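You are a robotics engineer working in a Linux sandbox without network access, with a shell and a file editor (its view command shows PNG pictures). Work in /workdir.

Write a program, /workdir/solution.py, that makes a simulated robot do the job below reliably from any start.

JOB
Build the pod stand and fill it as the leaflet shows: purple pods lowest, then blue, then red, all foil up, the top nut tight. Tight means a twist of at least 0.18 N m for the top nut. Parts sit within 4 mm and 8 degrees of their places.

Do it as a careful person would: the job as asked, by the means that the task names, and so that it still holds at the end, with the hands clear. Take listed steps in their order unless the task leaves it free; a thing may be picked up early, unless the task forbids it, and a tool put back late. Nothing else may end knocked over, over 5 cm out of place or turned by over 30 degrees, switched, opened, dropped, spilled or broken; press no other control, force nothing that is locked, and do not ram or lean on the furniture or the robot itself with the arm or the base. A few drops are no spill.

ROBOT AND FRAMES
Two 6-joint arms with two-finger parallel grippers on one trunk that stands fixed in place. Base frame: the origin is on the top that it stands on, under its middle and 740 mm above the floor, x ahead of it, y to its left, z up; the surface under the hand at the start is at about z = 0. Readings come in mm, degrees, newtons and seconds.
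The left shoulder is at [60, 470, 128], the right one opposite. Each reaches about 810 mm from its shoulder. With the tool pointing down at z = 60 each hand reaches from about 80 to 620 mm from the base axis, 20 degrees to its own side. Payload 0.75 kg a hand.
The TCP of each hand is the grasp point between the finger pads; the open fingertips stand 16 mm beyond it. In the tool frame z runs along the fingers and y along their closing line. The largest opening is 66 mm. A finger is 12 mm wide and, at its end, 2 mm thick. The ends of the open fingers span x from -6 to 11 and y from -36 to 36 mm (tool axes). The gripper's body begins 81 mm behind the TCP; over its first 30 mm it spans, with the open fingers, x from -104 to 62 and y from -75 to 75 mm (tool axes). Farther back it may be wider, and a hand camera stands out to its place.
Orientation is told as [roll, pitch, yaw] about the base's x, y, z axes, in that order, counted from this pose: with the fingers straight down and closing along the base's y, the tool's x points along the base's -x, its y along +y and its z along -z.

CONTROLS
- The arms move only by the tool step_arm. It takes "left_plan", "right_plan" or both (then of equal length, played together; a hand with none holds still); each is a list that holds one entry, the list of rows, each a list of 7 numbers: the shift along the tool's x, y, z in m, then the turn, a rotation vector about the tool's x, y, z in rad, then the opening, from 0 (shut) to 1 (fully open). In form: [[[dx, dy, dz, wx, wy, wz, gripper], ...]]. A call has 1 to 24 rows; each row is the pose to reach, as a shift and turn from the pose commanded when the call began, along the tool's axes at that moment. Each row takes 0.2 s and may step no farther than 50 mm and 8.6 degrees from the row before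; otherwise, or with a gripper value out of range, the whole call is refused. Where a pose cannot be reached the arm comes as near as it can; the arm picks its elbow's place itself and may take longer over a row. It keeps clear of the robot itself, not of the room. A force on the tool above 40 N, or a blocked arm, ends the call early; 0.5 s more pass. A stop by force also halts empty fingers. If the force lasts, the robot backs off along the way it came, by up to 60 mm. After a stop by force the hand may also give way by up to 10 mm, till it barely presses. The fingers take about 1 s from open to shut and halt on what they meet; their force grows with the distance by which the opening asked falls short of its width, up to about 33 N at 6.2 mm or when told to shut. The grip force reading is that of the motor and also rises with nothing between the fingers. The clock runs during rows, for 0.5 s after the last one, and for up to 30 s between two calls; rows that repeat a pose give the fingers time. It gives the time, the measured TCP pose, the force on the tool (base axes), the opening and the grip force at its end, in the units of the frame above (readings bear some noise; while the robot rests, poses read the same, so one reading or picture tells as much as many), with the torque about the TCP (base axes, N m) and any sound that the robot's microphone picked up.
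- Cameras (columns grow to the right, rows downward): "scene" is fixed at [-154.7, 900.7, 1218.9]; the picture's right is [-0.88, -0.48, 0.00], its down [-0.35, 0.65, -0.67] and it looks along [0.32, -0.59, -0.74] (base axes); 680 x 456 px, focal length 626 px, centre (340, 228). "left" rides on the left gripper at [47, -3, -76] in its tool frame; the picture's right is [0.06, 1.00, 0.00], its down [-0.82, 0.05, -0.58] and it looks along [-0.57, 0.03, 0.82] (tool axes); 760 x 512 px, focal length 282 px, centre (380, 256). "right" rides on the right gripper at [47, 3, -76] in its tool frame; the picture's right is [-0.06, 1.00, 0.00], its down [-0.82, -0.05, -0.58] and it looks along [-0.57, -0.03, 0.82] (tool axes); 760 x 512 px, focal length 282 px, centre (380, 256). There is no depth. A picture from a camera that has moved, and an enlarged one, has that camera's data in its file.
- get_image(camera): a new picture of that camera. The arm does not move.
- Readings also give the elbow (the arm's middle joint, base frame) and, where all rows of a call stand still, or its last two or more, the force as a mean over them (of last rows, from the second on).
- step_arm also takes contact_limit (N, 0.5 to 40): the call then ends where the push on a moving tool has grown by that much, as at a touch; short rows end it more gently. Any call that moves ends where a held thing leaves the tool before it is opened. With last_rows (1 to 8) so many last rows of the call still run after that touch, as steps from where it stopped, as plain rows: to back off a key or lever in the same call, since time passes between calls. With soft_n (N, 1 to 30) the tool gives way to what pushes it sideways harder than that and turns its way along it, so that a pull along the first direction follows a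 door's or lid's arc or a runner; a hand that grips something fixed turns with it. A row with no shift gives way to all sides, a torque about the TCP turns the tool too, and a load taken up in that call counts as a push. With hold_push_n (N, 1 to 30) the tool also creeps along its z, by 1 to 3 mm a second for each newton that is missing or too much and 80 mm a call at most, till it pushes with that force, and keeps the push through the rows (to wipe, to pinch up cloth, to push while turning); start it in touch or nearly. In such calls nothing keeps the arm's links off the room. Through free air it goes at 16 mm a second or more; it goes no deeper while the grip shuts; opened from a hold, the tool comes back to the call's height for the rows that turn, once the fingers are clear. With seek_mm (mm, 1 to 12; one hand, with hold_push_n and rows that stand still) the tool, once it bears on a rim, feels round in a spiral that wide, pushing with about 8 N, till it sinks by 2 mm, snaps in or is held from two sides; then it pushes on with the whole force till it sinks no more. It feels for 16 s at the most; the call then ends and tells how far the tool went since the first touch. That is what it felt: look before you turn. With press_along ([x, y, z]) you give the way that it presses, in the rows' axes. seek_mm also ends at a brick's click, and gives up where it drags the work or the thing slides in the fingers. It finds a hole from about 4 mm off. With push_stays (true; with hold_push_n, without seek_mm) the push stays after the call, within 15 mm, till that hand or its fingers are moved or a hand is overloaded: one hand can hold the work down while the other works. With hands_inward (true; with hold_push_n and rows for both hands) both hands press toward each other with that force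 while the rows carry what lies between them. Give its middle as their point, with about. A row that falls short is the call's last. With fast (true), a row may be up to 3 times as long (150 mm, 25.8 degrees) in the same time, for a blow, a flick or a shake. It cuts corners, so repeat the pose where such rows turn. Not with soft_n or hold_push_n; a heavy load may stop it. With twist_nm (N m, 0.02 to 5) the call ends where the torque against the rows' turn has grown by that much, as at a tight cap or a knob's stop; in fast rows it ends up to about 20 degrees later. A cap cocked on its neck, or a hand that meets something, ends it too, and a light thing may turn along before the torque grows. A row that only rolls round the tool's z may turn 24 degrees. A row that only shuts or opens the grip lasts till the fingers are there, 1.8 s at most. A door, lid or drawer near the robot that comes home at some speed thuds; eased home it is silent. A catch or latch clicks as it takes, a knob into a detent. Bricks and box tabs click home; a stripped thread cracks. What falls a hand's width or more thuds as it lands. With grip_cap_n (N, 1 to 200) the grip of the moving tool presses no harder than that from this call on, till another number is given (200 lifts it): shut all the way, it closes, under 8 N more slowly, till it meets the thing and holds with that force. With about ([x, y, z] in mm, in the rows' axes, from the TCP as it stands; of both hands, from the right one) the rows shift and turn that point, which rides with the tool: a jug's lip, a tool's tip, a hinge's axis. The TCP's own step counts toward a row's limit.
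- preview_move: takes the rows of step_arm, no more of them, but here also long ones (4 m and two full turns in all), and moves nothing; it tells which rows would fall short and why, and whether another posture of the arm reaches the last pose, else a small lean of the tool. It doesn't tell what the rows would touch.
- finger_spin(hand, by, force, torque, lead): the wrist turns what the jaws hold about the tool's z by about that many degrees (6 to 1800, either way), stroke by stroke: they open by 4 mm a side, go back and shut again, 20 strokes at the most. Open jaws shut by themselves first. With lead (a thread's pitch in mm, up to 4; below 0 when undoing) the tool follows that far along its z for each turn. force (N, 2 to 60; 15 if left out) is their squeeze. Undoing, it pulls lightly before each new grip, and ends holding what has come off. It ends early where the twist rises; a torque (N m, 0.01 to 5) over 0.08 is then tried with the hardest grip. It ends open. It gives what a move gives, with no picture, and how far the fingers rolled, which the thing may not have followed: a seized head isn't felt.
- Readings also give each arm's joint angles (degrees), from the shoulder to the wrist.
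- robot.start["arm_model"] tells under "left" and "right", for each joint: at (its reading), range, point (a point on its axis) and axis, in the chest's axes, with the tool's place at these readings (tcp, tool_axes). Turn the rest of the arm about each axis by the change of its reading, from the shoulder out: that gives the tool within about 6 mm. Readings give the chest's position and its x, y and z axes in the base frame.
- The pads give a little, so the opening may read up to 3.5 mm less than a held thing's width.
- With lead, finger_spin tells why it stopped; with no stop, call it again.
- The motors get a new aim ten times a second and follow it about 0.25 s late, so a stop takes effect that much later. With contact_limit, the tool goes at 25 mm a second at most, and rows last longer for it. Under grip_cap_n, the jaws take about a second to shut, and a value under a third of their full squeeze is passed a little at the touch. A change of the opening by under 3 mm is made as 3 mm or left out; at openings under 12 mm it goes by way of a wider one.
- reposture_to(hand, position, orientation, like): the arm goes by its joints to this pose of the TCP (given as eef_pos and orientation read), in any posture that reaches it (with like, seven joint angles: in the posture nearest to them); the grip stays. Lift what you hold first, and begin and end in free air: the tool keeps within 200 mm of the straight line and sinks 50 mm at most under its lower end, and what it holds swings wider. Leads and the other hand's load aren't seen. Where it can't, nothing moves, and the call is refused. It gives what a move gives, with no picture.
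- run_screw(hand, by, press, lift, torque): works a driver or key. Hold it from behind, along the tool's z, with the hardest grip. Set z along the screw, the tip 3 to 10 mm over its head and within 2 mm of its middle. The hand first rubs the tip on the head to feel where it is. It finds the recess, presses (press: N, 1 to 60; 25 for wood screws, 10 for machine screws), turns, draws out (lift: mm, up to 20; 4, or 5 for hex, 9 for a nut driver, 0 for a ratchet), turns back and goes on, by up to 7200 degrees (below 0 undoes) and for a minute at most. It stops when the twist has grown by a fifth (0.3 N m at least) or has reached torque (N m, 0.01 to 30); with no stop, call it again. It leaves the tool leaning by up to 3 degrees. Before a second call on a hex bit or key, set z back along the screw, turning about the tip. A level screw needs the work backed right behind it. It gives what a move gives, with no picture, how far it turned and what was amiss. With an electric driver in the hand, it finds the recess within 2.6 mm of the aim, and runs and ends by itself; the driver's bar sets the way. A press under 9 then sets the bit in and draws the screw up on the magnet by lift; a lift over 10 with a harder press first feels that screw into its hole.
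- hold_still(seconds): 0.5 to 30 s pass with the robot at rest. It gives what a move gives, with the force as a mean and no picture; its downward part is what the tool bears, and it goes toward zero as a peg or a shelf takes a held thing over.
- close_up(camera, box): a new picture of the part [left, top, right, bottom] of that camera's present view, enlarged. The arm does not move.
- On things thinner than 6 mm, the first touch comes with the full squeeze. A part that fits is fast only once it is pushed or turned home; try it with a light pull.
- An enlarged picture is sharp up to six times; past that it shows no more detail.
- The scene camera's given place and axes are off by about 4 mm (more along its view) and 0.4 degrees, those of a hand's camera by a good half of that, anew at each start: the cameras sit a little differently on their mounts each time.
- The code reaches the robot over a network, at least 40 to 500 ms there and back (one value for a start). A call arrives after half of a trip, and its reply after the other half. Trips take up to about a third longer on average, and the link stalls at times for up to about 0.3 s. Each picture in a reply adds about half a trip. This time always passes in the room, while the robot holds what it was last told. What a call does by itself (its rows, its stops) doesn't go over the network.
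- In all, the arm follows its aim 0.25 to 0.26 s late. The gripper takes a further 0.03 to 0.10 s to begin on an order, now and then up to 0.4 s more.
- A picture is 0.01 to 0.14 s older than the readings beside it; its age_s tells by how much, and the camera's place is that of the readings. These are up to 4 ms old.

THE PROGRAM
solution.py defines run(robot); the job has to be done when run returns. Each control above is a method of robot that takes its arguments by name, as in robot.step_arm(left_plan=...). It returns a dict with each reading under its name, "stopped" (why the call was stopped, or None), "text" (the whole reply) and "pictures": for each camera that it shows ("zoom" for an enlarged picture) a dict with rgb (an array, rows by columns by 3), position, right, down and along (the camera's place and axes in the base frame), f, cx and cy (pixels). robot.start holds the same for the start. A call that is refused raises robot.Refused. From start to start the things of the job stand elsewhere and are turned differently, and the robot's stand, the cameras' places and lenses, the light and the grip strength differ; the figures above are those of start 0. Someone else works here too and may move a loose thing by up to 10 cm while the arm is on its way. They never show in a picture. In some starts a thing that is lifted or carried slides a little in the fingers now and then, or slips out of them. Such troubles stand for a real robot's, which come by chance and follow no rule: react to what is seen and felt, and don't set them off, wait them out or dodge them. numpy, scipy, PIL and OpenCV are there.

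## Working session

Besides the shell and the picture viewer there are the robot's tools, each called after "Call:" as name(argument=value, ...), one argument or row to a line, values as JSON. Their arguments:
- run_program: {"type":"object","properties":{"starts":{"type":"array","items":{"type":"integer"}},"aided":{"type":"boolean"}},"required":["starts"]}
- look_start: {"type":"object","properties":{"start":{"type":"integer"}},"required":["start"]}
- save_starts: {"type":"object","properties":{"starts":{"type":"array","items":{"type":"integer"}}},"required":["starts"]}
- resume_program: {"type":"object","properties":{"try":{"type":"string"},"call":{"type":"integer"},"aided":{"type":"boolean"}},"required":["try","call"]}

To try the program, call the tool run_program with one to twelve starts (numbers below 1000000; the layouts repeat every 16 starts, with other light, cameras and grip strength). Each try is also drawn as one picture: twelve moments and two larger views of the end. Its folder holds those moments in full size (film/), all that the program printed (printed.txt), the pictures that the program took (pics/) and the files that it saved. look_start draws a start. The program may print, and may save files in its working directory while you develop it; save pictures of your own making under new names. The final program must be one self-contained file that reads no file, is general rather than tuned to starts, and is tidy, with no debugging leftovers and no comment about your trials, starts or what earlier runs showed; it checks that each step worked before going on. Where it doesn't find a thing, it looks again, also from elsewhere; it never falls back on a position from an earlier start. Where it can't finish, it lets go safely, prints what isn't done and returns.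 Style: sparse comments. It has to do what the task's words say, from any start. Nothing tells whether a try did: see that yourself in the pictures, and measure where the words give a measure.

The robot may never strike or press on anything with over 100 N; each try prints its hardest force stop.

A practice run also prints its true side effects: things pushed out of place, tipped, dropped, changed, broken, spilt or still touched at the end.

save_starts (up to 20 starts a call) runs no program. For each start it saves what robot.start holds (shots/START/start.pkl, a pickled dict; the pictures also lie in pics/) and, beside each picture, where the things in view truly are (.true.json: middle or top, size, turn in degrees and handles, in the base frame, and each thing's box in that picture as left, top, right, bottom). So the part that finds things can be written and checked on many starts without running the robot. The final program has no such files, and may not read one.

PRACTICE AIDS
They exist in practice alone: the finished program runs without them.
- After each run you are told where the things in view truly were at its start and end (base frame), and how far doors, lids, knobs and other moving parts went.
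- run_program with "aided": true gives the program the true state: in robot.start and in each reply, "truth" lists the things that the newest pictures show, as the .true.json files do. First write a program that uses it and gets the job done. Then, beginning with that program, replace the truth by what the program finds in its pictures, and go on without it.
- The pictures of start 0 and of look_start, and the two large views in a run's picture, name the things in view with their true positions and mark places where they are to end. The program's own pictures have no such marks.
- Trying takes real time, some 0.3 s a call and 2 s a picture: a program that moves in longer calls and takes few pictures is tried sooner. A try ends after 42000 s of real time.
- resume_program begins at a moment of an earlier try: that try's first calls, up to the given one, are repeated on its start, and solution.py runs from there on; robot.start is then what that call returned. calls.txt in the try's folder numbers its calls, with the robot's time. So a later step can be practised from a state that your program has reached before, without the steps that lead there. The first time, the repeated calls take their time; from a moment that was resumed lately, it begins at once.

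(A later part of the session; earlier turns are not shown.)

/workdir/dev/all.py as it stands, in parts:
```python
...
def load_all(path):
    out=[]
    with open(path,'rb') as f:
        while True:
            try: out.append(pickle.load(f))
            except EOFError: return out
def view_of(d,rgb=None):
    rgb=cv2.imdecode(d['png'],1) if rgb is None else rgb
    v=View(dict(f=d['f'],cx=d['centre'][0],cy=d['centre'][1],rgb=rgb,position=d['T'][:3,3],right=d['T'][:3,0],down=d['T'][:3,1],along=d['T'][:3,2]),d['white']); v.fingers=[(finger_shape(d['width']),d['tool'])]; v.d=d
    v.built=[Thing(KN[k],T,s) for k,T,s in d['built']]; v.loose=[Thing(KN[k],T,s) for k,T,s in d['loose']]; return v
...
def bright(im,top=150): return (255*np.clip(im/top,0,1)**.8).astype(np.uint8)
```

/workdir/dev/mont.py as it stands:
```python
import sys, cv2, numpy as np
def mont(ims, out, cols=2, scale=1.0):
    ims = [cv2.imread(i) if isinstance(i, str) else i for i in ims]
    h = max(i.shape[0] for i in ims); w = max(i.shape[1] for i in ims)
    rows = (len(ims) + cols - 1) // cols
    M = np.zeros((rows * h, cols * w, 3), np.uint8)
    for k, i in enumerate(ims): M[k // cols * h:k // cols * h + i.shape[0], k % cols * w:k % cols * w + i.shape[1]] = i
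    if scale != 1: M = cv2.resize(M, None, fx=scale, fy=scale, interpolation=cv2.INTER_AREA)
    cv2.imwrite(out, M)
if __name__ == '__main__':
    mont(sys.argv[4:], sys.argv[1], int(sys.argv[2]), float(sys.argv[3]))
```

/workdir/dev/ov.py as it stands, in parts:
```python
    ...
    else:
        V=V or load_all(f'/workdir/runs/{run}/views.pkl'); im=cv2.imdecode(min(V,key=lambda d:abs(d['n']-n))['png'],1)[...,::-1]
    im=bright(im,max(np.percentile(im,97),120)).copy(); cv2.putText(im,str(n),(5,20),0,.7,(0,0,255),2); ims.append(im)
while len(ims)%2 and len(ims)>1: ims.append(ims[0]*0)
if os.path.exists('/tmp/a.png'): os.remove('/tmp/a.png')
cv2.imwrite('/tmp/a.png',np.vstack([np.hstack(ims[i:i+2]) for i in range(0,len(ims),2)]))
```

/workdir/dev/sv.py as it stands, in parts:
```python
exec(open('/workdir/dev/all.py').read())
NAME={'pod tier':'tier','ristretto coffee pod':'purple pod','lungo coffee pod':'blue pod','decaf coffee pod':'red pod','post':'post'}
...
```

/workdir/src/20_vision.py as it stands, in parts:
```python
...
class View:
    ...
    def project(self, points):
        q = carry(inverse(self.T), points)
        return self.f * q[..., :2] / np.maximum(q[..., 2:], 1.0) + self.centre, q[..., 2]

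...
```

```bash
cd /workdir && cat > dev/crop.py <<'EOF'
# crop.py run x y z n n n ... : enlarged crops about a point, overlay and raw
exec(open('/workdir/dev/all.py').read())
import os
run=sys.argv[1]; P=np.array(sys.argv[2:5],float); V=load_all(f'/workdir/runs/{run}/views.pkl'); out=[]
H=int(os.environ.get('HALF',80))
for a in sys.argv[5:]:
    d=min(V,key=lambda d:abs(d['n']-int(a))); v=view_of(d); uv=v.project(P)[0]; f=f'/workdir/runs/{run}/ov_{d["n"]:04d}.jpg'
    raw=np.ascontiguousarray(v.rgb[...,::-1]); col=[]
    for im in (cv2.imread(f) if os.path.exists(f) else raw,raw):
        c=cv2.resize(cv2.getRectSubPix(im,(2*H,2*H),tuple(map(float,uv))),(320,320),interpolation=cv2.INTER_CUBIC); c=bright(c,max(np.percentile(raw,95),120)).copy(); cv2.putText(c,str(d['n']),(5,20),0,.7,(0,0,255),2); col.append(c)
    out.append(np.vstack(col))
if os.path.exists('/tmp/a.png'): os.remove('/tmp/a.png')
cv2.imwrite('/tmp/a.png',np.hstack(out))
EOF
HALF=100 python dev/crop.py 031_start7 346 -27 160 361 373 379 381 397
```

```text
(no output)
```

View /tmp/a.png

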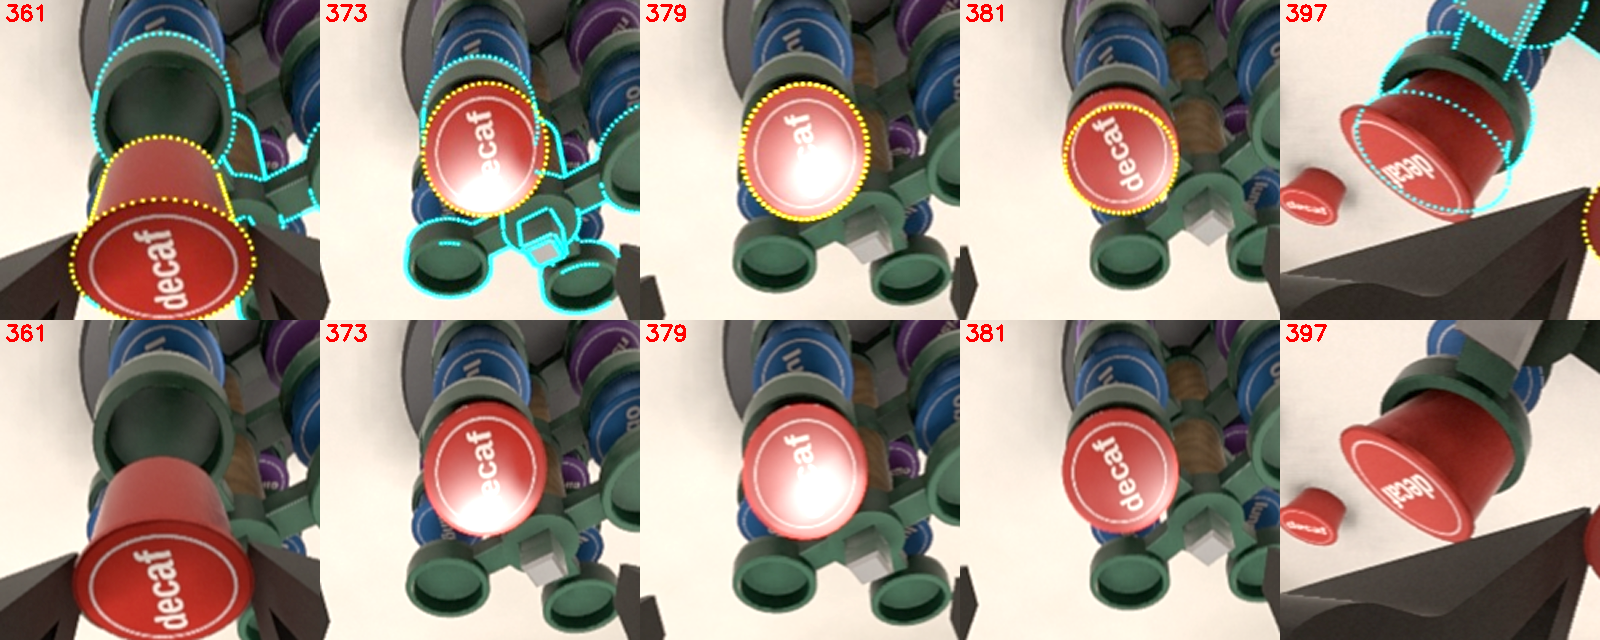

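```bash
cd /workdir && wc -l src/* && cat src/10_geom.py src/20_vision.py
```

```text
  322 src/10_geom.py
  277 src/20_vision.py
  212 src/30_arm.py
  281 src/40_world.py
  191 src/50_plan.py
  187 src/60_watch.py
  195 src/70_handle.py
  176 src/80_job.py
 1841 total
"""Builds the pod stand and fills it, guided by the two hand cameras.

Lengths are in mm, angles in rad, poses are 4x4 matrices in the base frame.
"""
import cv2
import numpy as np
from scipy.ndimage import gaussian_filter1d
from scipy.spatial import ConvexHull
from scipy.spatial.distance import cdist
from scipy.spatial.transform import Rotation

DEG = np.pi / 180
QUARTER = np.pi / 2
UP = np.array([0.0, 0.0, 1.0])
TOOL_DOWN = np.diag([-1.0, 1.0, -1.0])


class Trouble(Exception):
    """A step did not work."""


# ---------------------------------------------------------------- geometry

def unit(v):
    return v / np.maximum(np.linalg.norm(v, axis=-1, keepdims=True), 1e-12)


def ry(a):
    c, s = np.cos(a), np.sin(a)
    return np.array([[c, 0, s], [0, 1, 0], [-s, 0, c]])


def rz(a):
    c, s = np.cos(a), np.sin(a)
    return np.array([[c, -s, 0], [s, c, 0], [0, 0, 1]])


def turn(vector):
    return cv2.Rodrigues(np.array(vector, float))[0]


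def turn_of(R):
    return Rotation.from_matrix(R).as_rotvec()


def pose(p=(0, 0, 0), R=None):
    T = np.eye(4)
    T[:3, 3] = p
    if R is not None:
        T[:3, :3] = R
    return T


def inverse(T):
    return pose(-T[:3, :3].T @ T[:3, 3], T[:3, :3].T)


def carry(T, points):
    return np.asarray(points, float) @ T[:3, :3].T + T[:3, 3]


def nudged(T, shift=(0, 0, 0), spin=(0, 0, 0)):
    return pose(T[:3, 3] + shift, turn(spin) @ T[:3, :3])


def raised(T, dz):
    return pose(T[:3, 3] + dz * UP, T[:3, :3])


def difference(T, reference):
    return np.r_[T[:3, 3] - reference[:3, 3], turn_of(T[:3, :3] @ reference[:3, :3].T)]


def apart(A, B):
    return float(np.hypot(*(A[:2, 3] - B[:2, 3])))


def wrap(a, period=2 * np.pi):
    return (a + period / 2) % period - period / 2


def yaw_of(T):
    return np.arctan2(T[1, 0] - T[0, 1], T[0, 0] + T[1, 1])


def lean_of(T):
    return np.arccos(np.clip(T[2, 2], -1, 1))


def lie_of(T):
    """The direction in which a thing's axis leans."""
    return np.arctan2(T[1, 2], T[0, 2])


def turned(T, yaw):
    return nudged(T, spin=yaw * UP)


def standing(x, y, z=0.0, yaw=0.0):
    return pose((x, y, z), rz(yaw))


def hand_pose(p, heading, tilt):
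    """Fingers close level and point down, leaning by tilt towards the heading."""
    return pose(p, rz(heading) @ ry(-tilt) @ TOOL_DOWN)


def spread(shift, spin, axes=None):
    """Covariance of a pose from its standard deviations along and about three axes."""
    B = np.kron(np.eye(2), np.eye(3) if axes is None else axes)
    return B @ np.diag(np.r_[np.ones(3) * shift, np.ones(3) * spin] ** 2) @ B.T


# ---------------------------------------------------------------- shapes

class Shape:
    """The edges that a thing shows and the convex solids that hide what is behind it."""

    def __init__(self):
        self.solids, self.corners, self.cones, self.edges = [], [], [], []
        self.table = None
        self.middle, self.radius = np.zeros(3), 0.0

    def hull(self, points):
        points = np.array(points, float)
        planes = np.unique(ConvexHull(points).equations.round(4), axis=0)
        middle = points.mean(0)
        radius = np.linalg.norm(points - middle, axis=1).max()
        self.solids.append((planes[:, :3], -planes[:, 3] - 0.06, middle, radius))
        self.corners.append(points)
        corners = np.vstack(self.corners)
        self.middle = (corners.min(0) + corners.max(0)) / 2
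        self.radius = np.linalg.norm(corners - self.middle, axis=1).max()
        return self

    def _edge(self, points, tangents, face_a, face_b, length, crease, colour):
        n = len(points)
        vectors = [np.broadcast_to(v, (n, 3)) for v in (points, tangents, face_a, face_b)]
        self.edges.append(np.column_stack(vectors + [np.full(n, v) for v in (length, crease, colour)]))

    def _line(self, a, b, face_a, face_b, crease, colour):
        length = np.linalg.norm(b - a)
        n = max(2, int(length / 1.5))
        points = a + (np.arange(1, n + 1) / (n + 1))[:, None] * (b - a)
        self._edge(points, unit(b - a), face_a, face_b, length / n, crease, colour)

    def lathe(self, profile, colour, at=(0, 0), creases=(), skip=()):
        """A round body; the profile (radius, z) runs from the foot up the outside and inwards."""
        profile = np.array(profile, float)
        origin = np.array([at[0], at[1], 0.0])
        along = unit(np.diff(profile, axis=0))
        normals = np.c_[along[:, 1], -along[:, 0]]
        for i in range(1, len(profile) - 1):
            r, z = profile[i]
            if i not in skip and (along[i - 1] @ normals[i] > 0 or i in creases):
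                n = int(24 + 2 * r)
                out = ring(1, 0, n)
                a, b = (k[0] * out + k[1] * UP for k in normals[i - 1:i + 1])
                self._edge(origin + ring(r, z, n), np.cross(UP, out), a, b, 2 * np.pi * r / n, i in creases, colour)
        for (r0, z0), (r1, z1) in zip(profile, profile[1:]):
            if z1 > z0:
                self.hull(origin + np.vstack([ring(r0, z0, 24), ring(r1, z1, 24)]))
            if z1 > z0 + 3.5:
                self.cones.append((origin, r0, z0, r1, z1, colour))
        return self

    def block(self, levels, colour, at=(0, 0), yaw=0.0, creases=()):
        """A four-sided body; levels are (half length, half width, z) from the foot up."""
        T = standing(at[0], at[1], 0, yaw)
        rims = [carry(T, [(a, -b, z), (a, b, z), (-a, b, z), (-a, -b, z)]) for a, b, z in levels]
        sides = [unit(np.cross(np.roll(A, -1, 0) - A, B - A)) for A, B in zip(rims, rims[1:])]
        faces = [np.tile(-UP, (4, 1))] + sides + [np.tile(UP, (4, 1))]
        for k in range(4):
            self._line(rims[0][k], rims[1][k], sides[0][k], sides[0][k - 1], False, colour)
            for i, rim in enumerate(rims):
                self._line(rim[k - 1], rim[k], faces[i][k - 1], faces[i + 1][k - 1], i in creases, colour)
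        return self.hull(np.vstack(rims))

    def square_hole(self, half, z, face):
        for k in range(4):
            a, b = carry(standing(0, 0, z, k * QUARTER), [(half, -half, 0), (half, half, 0)])
            self._line(a, b, face, face, True, PLAIN)
        return self

    def outline(self, eye):
        """Rows of (point, tangent, outward direction, length, colour) that can be seen from eye."""
        if self.table is None:
            self.table = np.vstack(self.edges)
        t = self.table
        front_a, front_b = (((eye - t[:, :3]) * t[:, k:k + 3]).sum(1) > 0 for k in (6, 9))
        rim = front_a != front_b
        rows = np.column_stack([t[:, :6], t[:, 6:9] + t[:, 9:12], t[:, 12], np.where(rim, t[:, 14], PLAIN)])
        rows = [rows[rim | (front_a & (t[:, 13] > 0))]]
        for origin, r0, z0, r1, z1, colour in self.cones:
            v = eye - origin
            k = (r0 + (r1 - r0) * (v[2] - z0) / (z1 - z0)) / max(np.hypot(v[0], v[1]), 1e-6)
            n = int((z1 - z0) / 1.5)
            for side in (-1, 1) if abs(k) < 1 else ():
                out = rz(np.arctan2(v[1], v[0]) + side * np.arccos(k))[:, 0]
                a, b = origin + r0 * out + z0 * UP, origin + r1 * out + z1 * UP
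                points = a + (np.arange(1, n + 1) / (n + 1))[:, None] * (b - a)
                rows.append(np.column_stack([points, np.tile(np.r_[unit(b - a), out, 1.5, colour], (n, 1))]))
        rows = np.vstack(rows)
        rays = unit(rows[:, :3] - eye)
        aside = unit(np.cross(rays, rows[:, 3:6]))
        beyond = rows[:, :3] + aside * np.sign((aside * rows[:, 6:9]).sum(1))[:, None] * 2 + 100 * rays
        hidden, backed = self.hides(eye, np.vstack([rows[:, :3], beyond])).reshape(2, -1)
        rows[backed, 10] = PLAIN
        return rows[~hidden]

    def hides(self, eye, points):
        hidden = np.zeros(len(points), bool)
        rays = points - eye
        directions = unit(rays)
        for normals, offsets, middle, radius in self.solids:
            w = middle - eye
            near = np.flatnonzero((w @ w - (directions @ w) ** 2 < radius ** 2) & ~hidden)
            if len(near):
                rate = rays[near] @ normals.T
                t = (offsets - normals @ eye) / np.where(np.abs(rate) < 1e-9, 1e-9, rate)
                hidden[near] = np.where(rate < 0, t, 0).max(1) < np.where(rate >= 0, t, 1).min(1)
        return hidden


class Assembly:
    """Several things that are fitted to a picture as one."""

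    def __init__(self, members):
        self.shape, self.members = self, members
        middles = np.array([carry(T, shape.middle) for shape, T in members])
        self.middle = middles.mean(0)
        self.radius = (np.linalg.norm(middles - self.middle, axis=1) + [shape.radius for shape, _ in members]).max()

    def outline(self, eye):
        parts = []
        for shape, T in self.members:
            rows = shape.outline(carry(inverse(T), eye))
            turned = [rows[:, k:k + 3] @ T[:3, :3].T for k in (3, 6)]
            parts.append(np.column_stack([carry(T, rows[:, :3]), *turned, rows[:, 9:]]))
        rows = np.vstack(parts)
        for shape, T in self.members:
            rows = rows[~shape.hides(carry(inverse(T), eye), carry(inverse(T), rows[:, :3]))]
        return rows


def ring(radius, z, n):
    a = (np.arange(n) + 0.5) * 2 * np.pi / n
    return np.c_[radius * np.cos(a), radius * np.sin(a), np.full(n, float(z))]


PLAIN, PURPLE, BLUE, RED, GREEN, WOOD, BRASS, DARK = range(8)
CUPS = [48 * rz(k * QUARTER)[:, 0] for k in range(4)]


def with_peg(shape, z):
    return shape.block([(7, 7, z), (7, 7, z + 28.5), (5.5, 5.5, z + 30)], PLAIN, creases=(1, 2))


def pod_shape(colour):
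    return Shape().lathe([(0, 0), (14.1, 0), (17.4, 25.8), (19, 25.8), (19, 27), (0, 27)], colour)


def tier_shape():
    shape = Shape().lathe([(0, 0), (16, 0), (16, 14), (0, 14)], GREEN).square_hole(7.3, 14, UP)
    cup = [(0, 0), (19, 0), (20, 1), (20, 12.8), (19.3, 13.5), (17.2, 13.5), (16.3, 12.5), (16.3, 4)]
    for k, at in enumerate(CUPS):
        shape.lathe(cup, GREEN, at, creases=(6,))
        shape.block([(8, 7, 0), (8, 7, 9)], GREEN, at * 22 / 48, k * QUARTER)
    return shape


def post_body():
    return Shape().lathe([(0, 0), (14, 0), (14, 44), (0, 44)], WOOD).square_hole(7.3, 0, -UP)


def top_post_shape():
    shape = post_body().lathe([(0, 44), (4.8, 44), (4.8, 59), (0, 59)], BRASS)
    return shape.lathe([(0, 59), (3.8, 59), (3.8, 72.3), (3.1, 73), (0, 73)], PLAIN)


class Kind:
    def __init__(self, name, colour, count, shape, drums, sections, square=False):
        self.name, self.colour, self.count, self.shape, self.square = name, colour, count, shape, square
        self.drums = np.array(drums, float)  # upright cylinders (x, y, radius, top) that enclose it
        self.sections = [(z, [(0, 0, r)] if r else self.drums[:, :3]) for z, r in sections]
        self.height = self.drums[:, 3].max()
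        self.radius = (np.hypot(self.drums[:, 0], self.drums[:, 1]) + self.drums[:, 2]).max()
        self.core = self.drums[0, 3] / 2 * UP
        self.fair = 0.45 if colour == BRASS or len(drums) > 2 else 0.6  # the least share of its outline that a true fit bears out

    def resting(self, R, point):
        """The pose with this turn in which the thing's core is above a point and its lowest part level with it."""
        lowest = (np.vstack(self.shape.corners) @ R[2]).min()
        return pose(np.r_[(point - R @ self.core)[:2], point[2] - lowest], R)


PODS = [Kind(name + " pod", colour, 4, pod_shape(colour), [(0, 0, 19, 27)], [(2, 14), (27, 19)])
        for name, colour in (("purple", PURPLE), ("blue", BLUE), ("red", RED))]
BASE = Kind("base", DARK, 1, with_peg(Shape().lathe([(0, 0), (68, 0), (68, 13), (65, 16), (0, 16)], DARK), 16),
            [(0, 0, 68, 16), (0, 0, 10, 46)], [(10, 68)], True)
TIER = Kind("tier", GREEN, 3, tier_shape(), [(0, 0, 16, 14)] + [(c[0], c[1], 20, 14) for c in CUPS], [(8, None)], True)
POST = Kind("post", WOOD, 2, with_peg(post_body(), 44), [(0, 0, 14, 44), (0, 0, 10, 74)], [(2, 14), (34, 14)], True)
TOP_POST = Kind("top post", WOOD, 1, top_post_shape(), [(0, 0, 14, 44), (0, 0, 5, 73)], [(2, 14), (34, 14)])
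LID = Kind("lid", GREEN, 1, Shape().lathe([(0, 0), (68, 0), (68, 3), (16, 3), (16, 16.5), (5.5, 17), (5.5, 0)],
                                          GREEN, creases=(5,)), [(0, 0, 68, 3), (0, 0, 16, 17)], [(2, 68)])
NUT = Kind("nut", BRASS, 1, Shape().lathe([(0, 0), (8.9, 0), (8.9, 12.3), (13.9, 12.3), (13.9, 22.6), (8.7, 26), (0, 26)],
                                          BRASS), [(0, 0, 14, 26)], [(2, 9), (18, 14)])
SOCKET = Kind("socket", WOOD, 0, Shape().lathe([(0, 0), (14, 0), (14, 3)], WOOD).square_hole(7.3, 0, -UP),
              [(0, 0, 14, 3)], [], True)
KINDS = [BASE, TIER, LID, POST, TOP_POST, NUT] + PODS


def finger_shape(width):
    """Both fingers and their carriages in the tool frame, a little oversize."""
    blade = [(x * a, y, z) for x in (-1, 1) for a, y, z in
             ((8, 0, 17.5), (8, 4, 17.5), (16, 25, -25), (19, 0, -58), (19, 37, -58))]
    carriage = [(x, y, z) for x in (-30, 30) for y in (0, 50) for z in (-50, -81)]
    shape = Shape()
    for side in (-1, 1):
        for points in (blade, carriage):
            shape.hull((np.array(points) + (0, width / 2 + 0.5, 0)) * (1, side, 1))
    return shape


# ---------------------------------------------------------------- vision

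# hue, its tolerance, least saturation and least chroma, once the table has been made white
PAINTS = {PURPLE: (272, 24, 0.10, 0.07), BLUE: (216, 22, 0.12, 0.10), RED: (0, 14, 0.16, 0.13),
          GREEN: (148, 35, 0.11, 0.03), WOOD: (29, 11, 0.24, 0.07), BRASS: (44, 9, 0.40, 0.12)}
EDGE_MIX = np.array([[0.33, 0.34, 0.33], [1.0, -1.0, 0.0], [-0.45, -0.45, 0.9]], np.float32).T
TABLE = (30, 660, -570, 600)


def table_colour(rgb):
    pixels = rgb[::4, ::4].reshape(-1, 3).astype(np.float32)
    light = pixels.sum(1)
    pale = pixels.min(1) > 0.55 * pixels.max(1)
    chosen = pale & (light >= np.percentile(light, 60))
    return np.median(pixels[chosen] if chosen.any() else pixels, 0)


class Fit:
    """Where a thing was seen: good is the share of its visible outline that the picture bears out."""

    def __init__(self, kind, T, eye, cov=None, good=0.0, seen=0.0, size=0.0):
        self.kind, self.T, self.eye, self.cov = kind, T, eye, cov
        self.good, self.seen, self.size = good, seen, size


class View:
    """One picture with the pose of its camera and the fingers that stand before it."""

    def __init__(self, picture, white):
        self.f, self.centre = picture["f"], np.array([picture["cx"], picture["cy"]])
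        axes = np.array([picture[k] for k in ("right", "down", "along")]).T
        self.T = self.told = pose(picture["position"], Rotation.from_matrix(axes).as_matrix())
        self.rgb = picture["rgb"]
        self.white = white
        self.size = np.array(self.rgb.shape[1::-1])
        self.arm = self.q = None
        self.fingers, self.fits = [], []
        self.cache = {}

    def layer(self, key):
        if key not in self.cache:
            self.cache[key] = self._make(key)
        return self.cache[key]

    def _make(self, key):
        if key == "edges":
            return (self.rgb / self.white).astype(np.float32) @ EDGE_MIX
        if key == "hsv":
            smooth = cv2.GaussianBlur((self.rgb / self.white).astype(np.float32), (0, 0), 1.0)
            return cv2.cvtColor(smooth, cv2.COLOR_RGB2HSV)
        h, s, v = np.moveaxis(self.layer("hsv"), 2, 0)
        if key == DARK:
            return ((v < 0.56) & (s * v < 0.09)).astype(np.float32)
        hue, tolerance, saturation, chroma = PAINTS[key]
        return ((np.abs(wrap(h - hue, 360)) < tolerance) & (s > saturation) & (s * v > chroma)).astype(np.float32)

    def project(self, points):
        q = carry(inverse(self.T), points)
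        return self.f * q[..., :2] / np.maximum(q[..., 2:], 1.0) + self.centre, q[..., 2]

    def on_level(self, uv, z):
        ray = self.T[:3, :3] @ np.r_[(uv - self.centre) / self.f, 1]
        return self.T[:3, 3] + ray * (z - self.T[2, 3]) / min(ray[2], -1e-3)

    def shows(self, points, others=()):
        uv, depth = self.project(points)
        shown = (depth > 15) & (uv > 4).all(1) & (uv < self.size - 4).all(1)
        for shape, T in self.fingers + list(others):
            back = inverse(T)
            shown[shown] = ~shape.hides(carry(back, self.T[:3, 3]), carry(back, points[shown]))
        return shown

    def edges_near(self, uv, normal, colours, reach, coarse):
        """Along each normal: offset and strength of the best edge, and how well its colour agrees."""
        step, blur = max(0.5, reach / 16), max(1.0, reach / 7)
        n = int((reach + 3 * blur + 2) / step)
        offsets = np.arange(-n, n + 1) * step
        line = uv[:, None] + offsets[:, None] * normal[:, None]
        beside = 1.2 * blur * normal[:, None, ::-1] * (1, -1)
        profile = sum(sample(self.layer("edges"), line + k * beside) for k in (-1, 0, 1)) / 3
        slope = np.linalg.norm(gaussian_filter1d(profile, blur / step, axis=1, order=1), axis=2) * blur / step
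        light = gaussian_filter1d(profile[..., 0], 2 * blur / step, axis=1)
        strength = slope / (0.25 + light)
        agreement = np.full(slope.shape, 0.5, np.float32)
        gap = int(round(2.2 * blur / step))
        for colour in set(colours) - {PLAIN}:
            rows = colours == colour
            paint = gaussian_filter1d(sample(self.layer(colour), line[rows]), blur / step, axis=1)
            inside, outside = np.roll(paint, gap, 1), np.roll(paint, -gap, 1)
            agreement[rows] = inside * (1 - 0.6 * outside)
            if coarse and colour != DARK:
                strength[rows] += 0.5 * np.maximum(-np.gradient(paint, axis=1), 0) * blur / step
        slope = strength if coarse else slope
        peak = (slope >= np.roll(slope, 1, 1)) & (slope > np.roll(slope, -1, 1)) & (np.abs(offsets) <= reach)
        score = peak * np.sqrt(strength) * (0.12 + agreement) ** (1 + coarse) * np.exp(-0.8 * (offsets / reach) ** 2)
        k, i = np.arange(len(uv)), score.argmax(1).clip(1, 2 * n - 1)
        a, b, c = slope[k, i - 1], slope[k, i], slope[k, i + 1]
        offset = offsets[i] + step * np.clip(0.5 * (a - c) / np.minimum(a - 2 * b + c, -1e-9), -1, 1)
        return offset, np.where(peak[k, i], strength[k, i], 0), agreement[k, i]

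    def in_front(self, kind, T, others):
        eye = self.T[:3, 3]
        ray = carry(T, kind.shape.middle) - eye
        width = np.arcsin(min(1, 1.3 * kind.shape.radius / np.linalg.norm(ray)))
        for shape, S in others:
            other = carry(S, shape.middle) - eye
            if np.arccos(np.clip(unit(ray) @ unit(other), -1, 1)) < width + np.arcsin(
                    min(1, shape.radius / np.linalg.norm(other))):
                yield shape, S

    def fit(self, kind, guess, prior, within, others=(), start=None):
        """Lays the outline of a thing onto the picture's edges, searching within so many mm of the guess."""
        others = list(self.in_front(kind, guess, others))
        eye, stiffness, T = self.T[:3, 3], np.linalg.inv(prior), guess if start is None else start
        scale = self.f / np.linalg.norm(carry(T, kind.shape.middle) - eye)
        finest = max(1.6, 0.6 * scale)
        reach = max(within * scale, finest)
        for _ in range(20):
            coarse = reach > 1.6 * finest
            rows = kind.shape.outline(carry(inverse(T), eye))
            points = carry(T, rows[:, :3])
            shown = self.shows(points, others)
            if shown.sum() < 10:
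                return Fit(kind, T, self.T)
            seen = rows[shown, 9].sum() / rows[:, 9].sum()
            rows, points = rows[shown], points[shown]
            uv, depth = self.project(points)
            tangent, outward = (self.project(points + 0.01 * rows[:, k:k + 3] @ T[:3, :3].T)[0] - uv for k in (3, 6))
            normal = unit(tangent)[:, ::-1] * (1, -1)
            normal[(normal * outward).sum(1) < 0] *= -1
            pixels = np.linalg.norm(tangent, axis=1) * 100 * rows[:, 9]
            offset, strength, agreement = self.edges_near(uv, normal, rows[:, 10].astype(int), reach, coarse)
            weight = np.minimum(pixels / 3, 1.5) * np.minimum(strength / 0.08, 1) ** 2
            weight *= (0.05 + agreement ** 2 if coarse else np.minimum(0.2 + 2 * agreement, 1)) / max(0.5, reach / 3) ** 2
            weight *= np.where(points[:, 2] < 2.5, 0.4, 1)
            push = np.c_[normal, -(normal * (uv - self.centre)).sum(1) / self.f] @ self.T[:3, :3].T
            push *= (self.f / depth)[:, None]
            J = np.c_[push, np.cross(points - T[:3, 3], push)]
            pull, change = stiffness @ difference(T, guess), np.zeros(6)
            for width in (1.0, 0.8, 0.6) if coarse else (1.0, 0.6, 0.4):
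                w = weight / (1 + ((offset - J @ change) / (width * reach)) ** 2) ** 2
                H = J.T @ (J * w[:, None]) + stiffness
                change = np.linalg.solve(H, J.T @ (w * offset) - pull)
            T = nudged(T, change[:3], change[3:])
            if np.percentile(np.abs(J @ change), 90) < (0.2 if reach > finest else 0.1) * reach:
                if reach == finest:
                    break
                reach = max(0.62 * reach, finest)
        borne_out = (np.abs(offset - J @ change) < 0.6 * finest) & (strength > 0.015) & (agreement > 0.2)
        return Fit(kind, T, self.T, np.linalg.inv(H), pixels[borne_out].sum() / pixels.sum(), seen, pixels.sum())

    def fit_well(self, kind, guess, prior, within, others=(), tries=7):
        """The best of several fits that begin at different likely poses."""
        changes = np.random.default_rng(0).normal(size=(tries, 6)) @ np.linalg.cholesky(prior).T
        fits = [self.fit(kind, guess, prior, within, others, nudged(guess, d[:3], d[3:]))
                for d in changes * np.r_[0, [0.7] * (tries - 1)][:, None]]
        return max(fits, key=lambda fit: fit.good - 0.004 * squared(difference(fit.T, guess), prior))

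    def fit_any_yaw(self, kind, guess, prior, within, others=()):
        fits = [self.fit(kind, turned(guess, yaw), prior, within, others)
                for yaw in np.arange(0, 90, 18) * DEG]
        return max(fits, key=lambda fit: fit.good)

    def shows_bare(self, kind, T, others):
        """Whether the picture shows nothing of a thing where it ought to."""
        middles = kind.drums * (1, 1, 0, 0.3)
        points = carry(T, np.vstack([ring(0.7 * r, z, 8) + (x, y, 0) for (x, y, _, z), r in zip(middles, kind.drums[:, 2])]))
        shown = self.shows(points, others)
        uv, depth = self.project(points[shown])
        if shown.mean() < 0.7 or depth.max() > 480:
            return False
        return sample(self.layer(kind.colour), uv[None]).mean() < 0.12 and np.median(sample(self.layer("hsv"), uv[None])[..., 2]) > 0.4

    def uncovered(self, others):
        """Mask of the pixels that neither the fingers nor the given things cover."""
        mask = np.ones(self.rgb.shape[:2], np.float32)
        for shape, T in self.fingers + list(others):
            for corners in shape.corners:
                uv, depth = self.project(carry(T, corners))
                if (depth > 3).sum() > 2:
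                    cv2.fillConvexPoly(mask, cv2.convexHull(uv[depth > 3].clip(-2e4, 2e4).astype(np.int32)), 0)
        return mask

    def footprints(self, kind, mask):
        """Poses on the table at which the cross-sections of a standing thing show its colour."""
        step = 3
        x, y = np.meshgrid(np.arange(TABLE[0] - 60, TABLE[1] + 60, step), np.arange(TABLE[2] - 30, TABLE[3] + 60, step),
                           indexing="ij")
        u, v = np.mgrid[-84:85:step, -84:85:step] if kind.radius > 30 else np.mgrid[-33:34:step, -33:34:step]
        yaws = np.arange(0, 90, 7.5) * DEG if kind is TIER else [0.0]
        scores = np.zeros((len(yaws),) + x.shape)
        for z, discs in kind.sections:
            uv, depth = self.project(np.dstack([x, y, np.full(x.shape, z)]))
            shown = sample(mask, uv, cv2.BORDER_CONSTANT) * (depth > 30) * (depth < 480)
            paint = sample(self.layer(kind.colour), uv) * shown
            for score, yaw in zip(scores, yaws):
                distance = np.min([np.hypot(u - c[0], v - c[1]) - r
                                   for *at, r in discs for c in [rz(yaw)[:2, :2] @ at]], 0)
                for weight, zone in ((1, distance < 0), (-1 if kind.radius > 30 else -0.3, np.abs(distance - 9) < 5)):
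                    kernel = (zone / zone.sum()).astype(np.float32)
                    painted, visible = (cv2.filter2D(a.astype(np.float32), -1, kernel) for a in (paint, shown))
                    score += weight * painted / np.maximum(visible, 0.6) / len(kind.sections)
        best, which = scores.max(0) * on_table(x, y), scores.argmax(0)
        for _ in range(kind.count + 3):
            i = np.unravel_index(best.argmax(), best.shape)
            if best[i] < 0.42:
                break
            yield standing(x[i], y[i], 0, yaws[which[i]])
            best[np.hypot(x - x[i], y - y[i]) < max(1.2 * kind.radius, 26)] = 0

    def find(self, slack, others=()):
        """All the things that stand on the table; slack is the doubt about its height in mm."""
        prior = spread((15, 15, slack), (0.3 * DEG * slack, 0.3 * DEG * slack, 10 * DEG))
        mask, fits = self.uncovered(others), []
        for kind in KINDS:
            for guess in self.footprints(kind, mask):
                fit = self.fit(kind, guess, prior, 7, others)
                if kind in (BASE, POST) and fit.good > 0.4:
                    fit = self.fit_any_yaw(kind, fit.T, prior, 2.5, others)
                if fit.good > 0.68 and fit.seen > 0.55 and fit.size > 45:
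                    fits.append(fit)
        kept = []
        for fit in sorted(fits, key=lambda fit: -fit.good):
            if all(apart(fit.T, other.T) > 24 for other in kept):
                kept.append(fit)
        return kept

    def patches(self, colour, others):
        """Middles and areas of the patches of a colour that the given things do not account for."""
        paint = self.layer(colour) * cv2.erode(self.uncovered(others), np.ones((5, 5)))
        for step, size in ((cv2.MORPH_OPEN, 3), (cv2.MORPH_CLOSE, 7)):
            paint = cv2.morphologyEx(paint, step, np.ones((size, size)))
        _, _, stats, middles = cv2.connectedComponentsWithStats(paint.astype(np.uint8))
        return sorted(zip(middles[1:], stats[1:, cv2.CC_STAT_AREA]), key=lambda patch: -patch[1])[:8]

    def find_fallen(self, kind, known, stand):
        """The best fit of a thing in any posture, on the table or on the stand, or None."""
        flat = kind.radius > 30
        area = (kind.drums[:, 2] ** 2).sum() * np.pi if flat else 2 * kind.drums[0, 2] * kind.drums[0, 3]
        levels = [0.0] + sorted({round(thing.T[2, 3] + thing.kind.drums[0, 3]) for thing in stand})
        fits = []
        for middle, pixels in self.patches(kind.colour, outlines(t for t in known if t.kind.colour == kind.colour)):
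            for z in levels:
                point = self.on_level(middle, z + (7 if flat else 15))
                depth = self.project(point)[1]
                if not (40 < depth < 430 and 0.25 < pixels * (depth / self.f) ** 2 / area < 3.5):
                    continue
                if not (np.hypot(*(point - stand[0].T[:3, 3])[:2]) < 80 if z else on_table(*point[:2])):
                    continue
                leans = ((0, 20) if z else (0, 180)) if flat else (0, 35, 85, 180) if z else (0, 85, 180)
                prior = spread((10, 10, 8 if z else 2), np.array([12, 12, 20] if z else [7, 7, 20]) * DEG)
                for lean in leans:
                    for lie in range(0, 360, 30) if lean % 180 else range(0, 90, 18) if kind.square else [0]:
                        guess = kind.resting(rz(lie * DEG) @ ry(lean * DEG), np.r_[point[:2], z])
                        fits.append(self.fit(kind, guess, prior, 8, outlines(known)))
        fits = [fit for fit in fits if fit.good > kind.fair + 0.08 and fit.seen > 0.4 and fit.size > 90]
        return max(fits, key=lambda fit: fit.good + 0.1 * fit.seen, default=None)


def outlines(things):
    return [(thing.kind.shape, thing.T) for thing in things]


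def squared(d, cov):
    return d @ np.linalg.solve(cov, d)


def sample(image, uv, border=cv2.BORDER_REPLICATE):
    x, y = (np.ascontiguousarray(uv[..., k] - 0.5, np.float32) for k in (0, 1))
    return cv2.remap(image, x, y, cv2.INTER_LINEAR, borderMode=border)


def on_table(x, y):
    x0, x1, y0, y1 = TABLE
    return (x0 < x) & (x < x1) & (y0 < y) & (y < y1) & ((x < 580) | (y > -90)) & (np.hypot(x - 60, abs(y) - 470) > 100)
```

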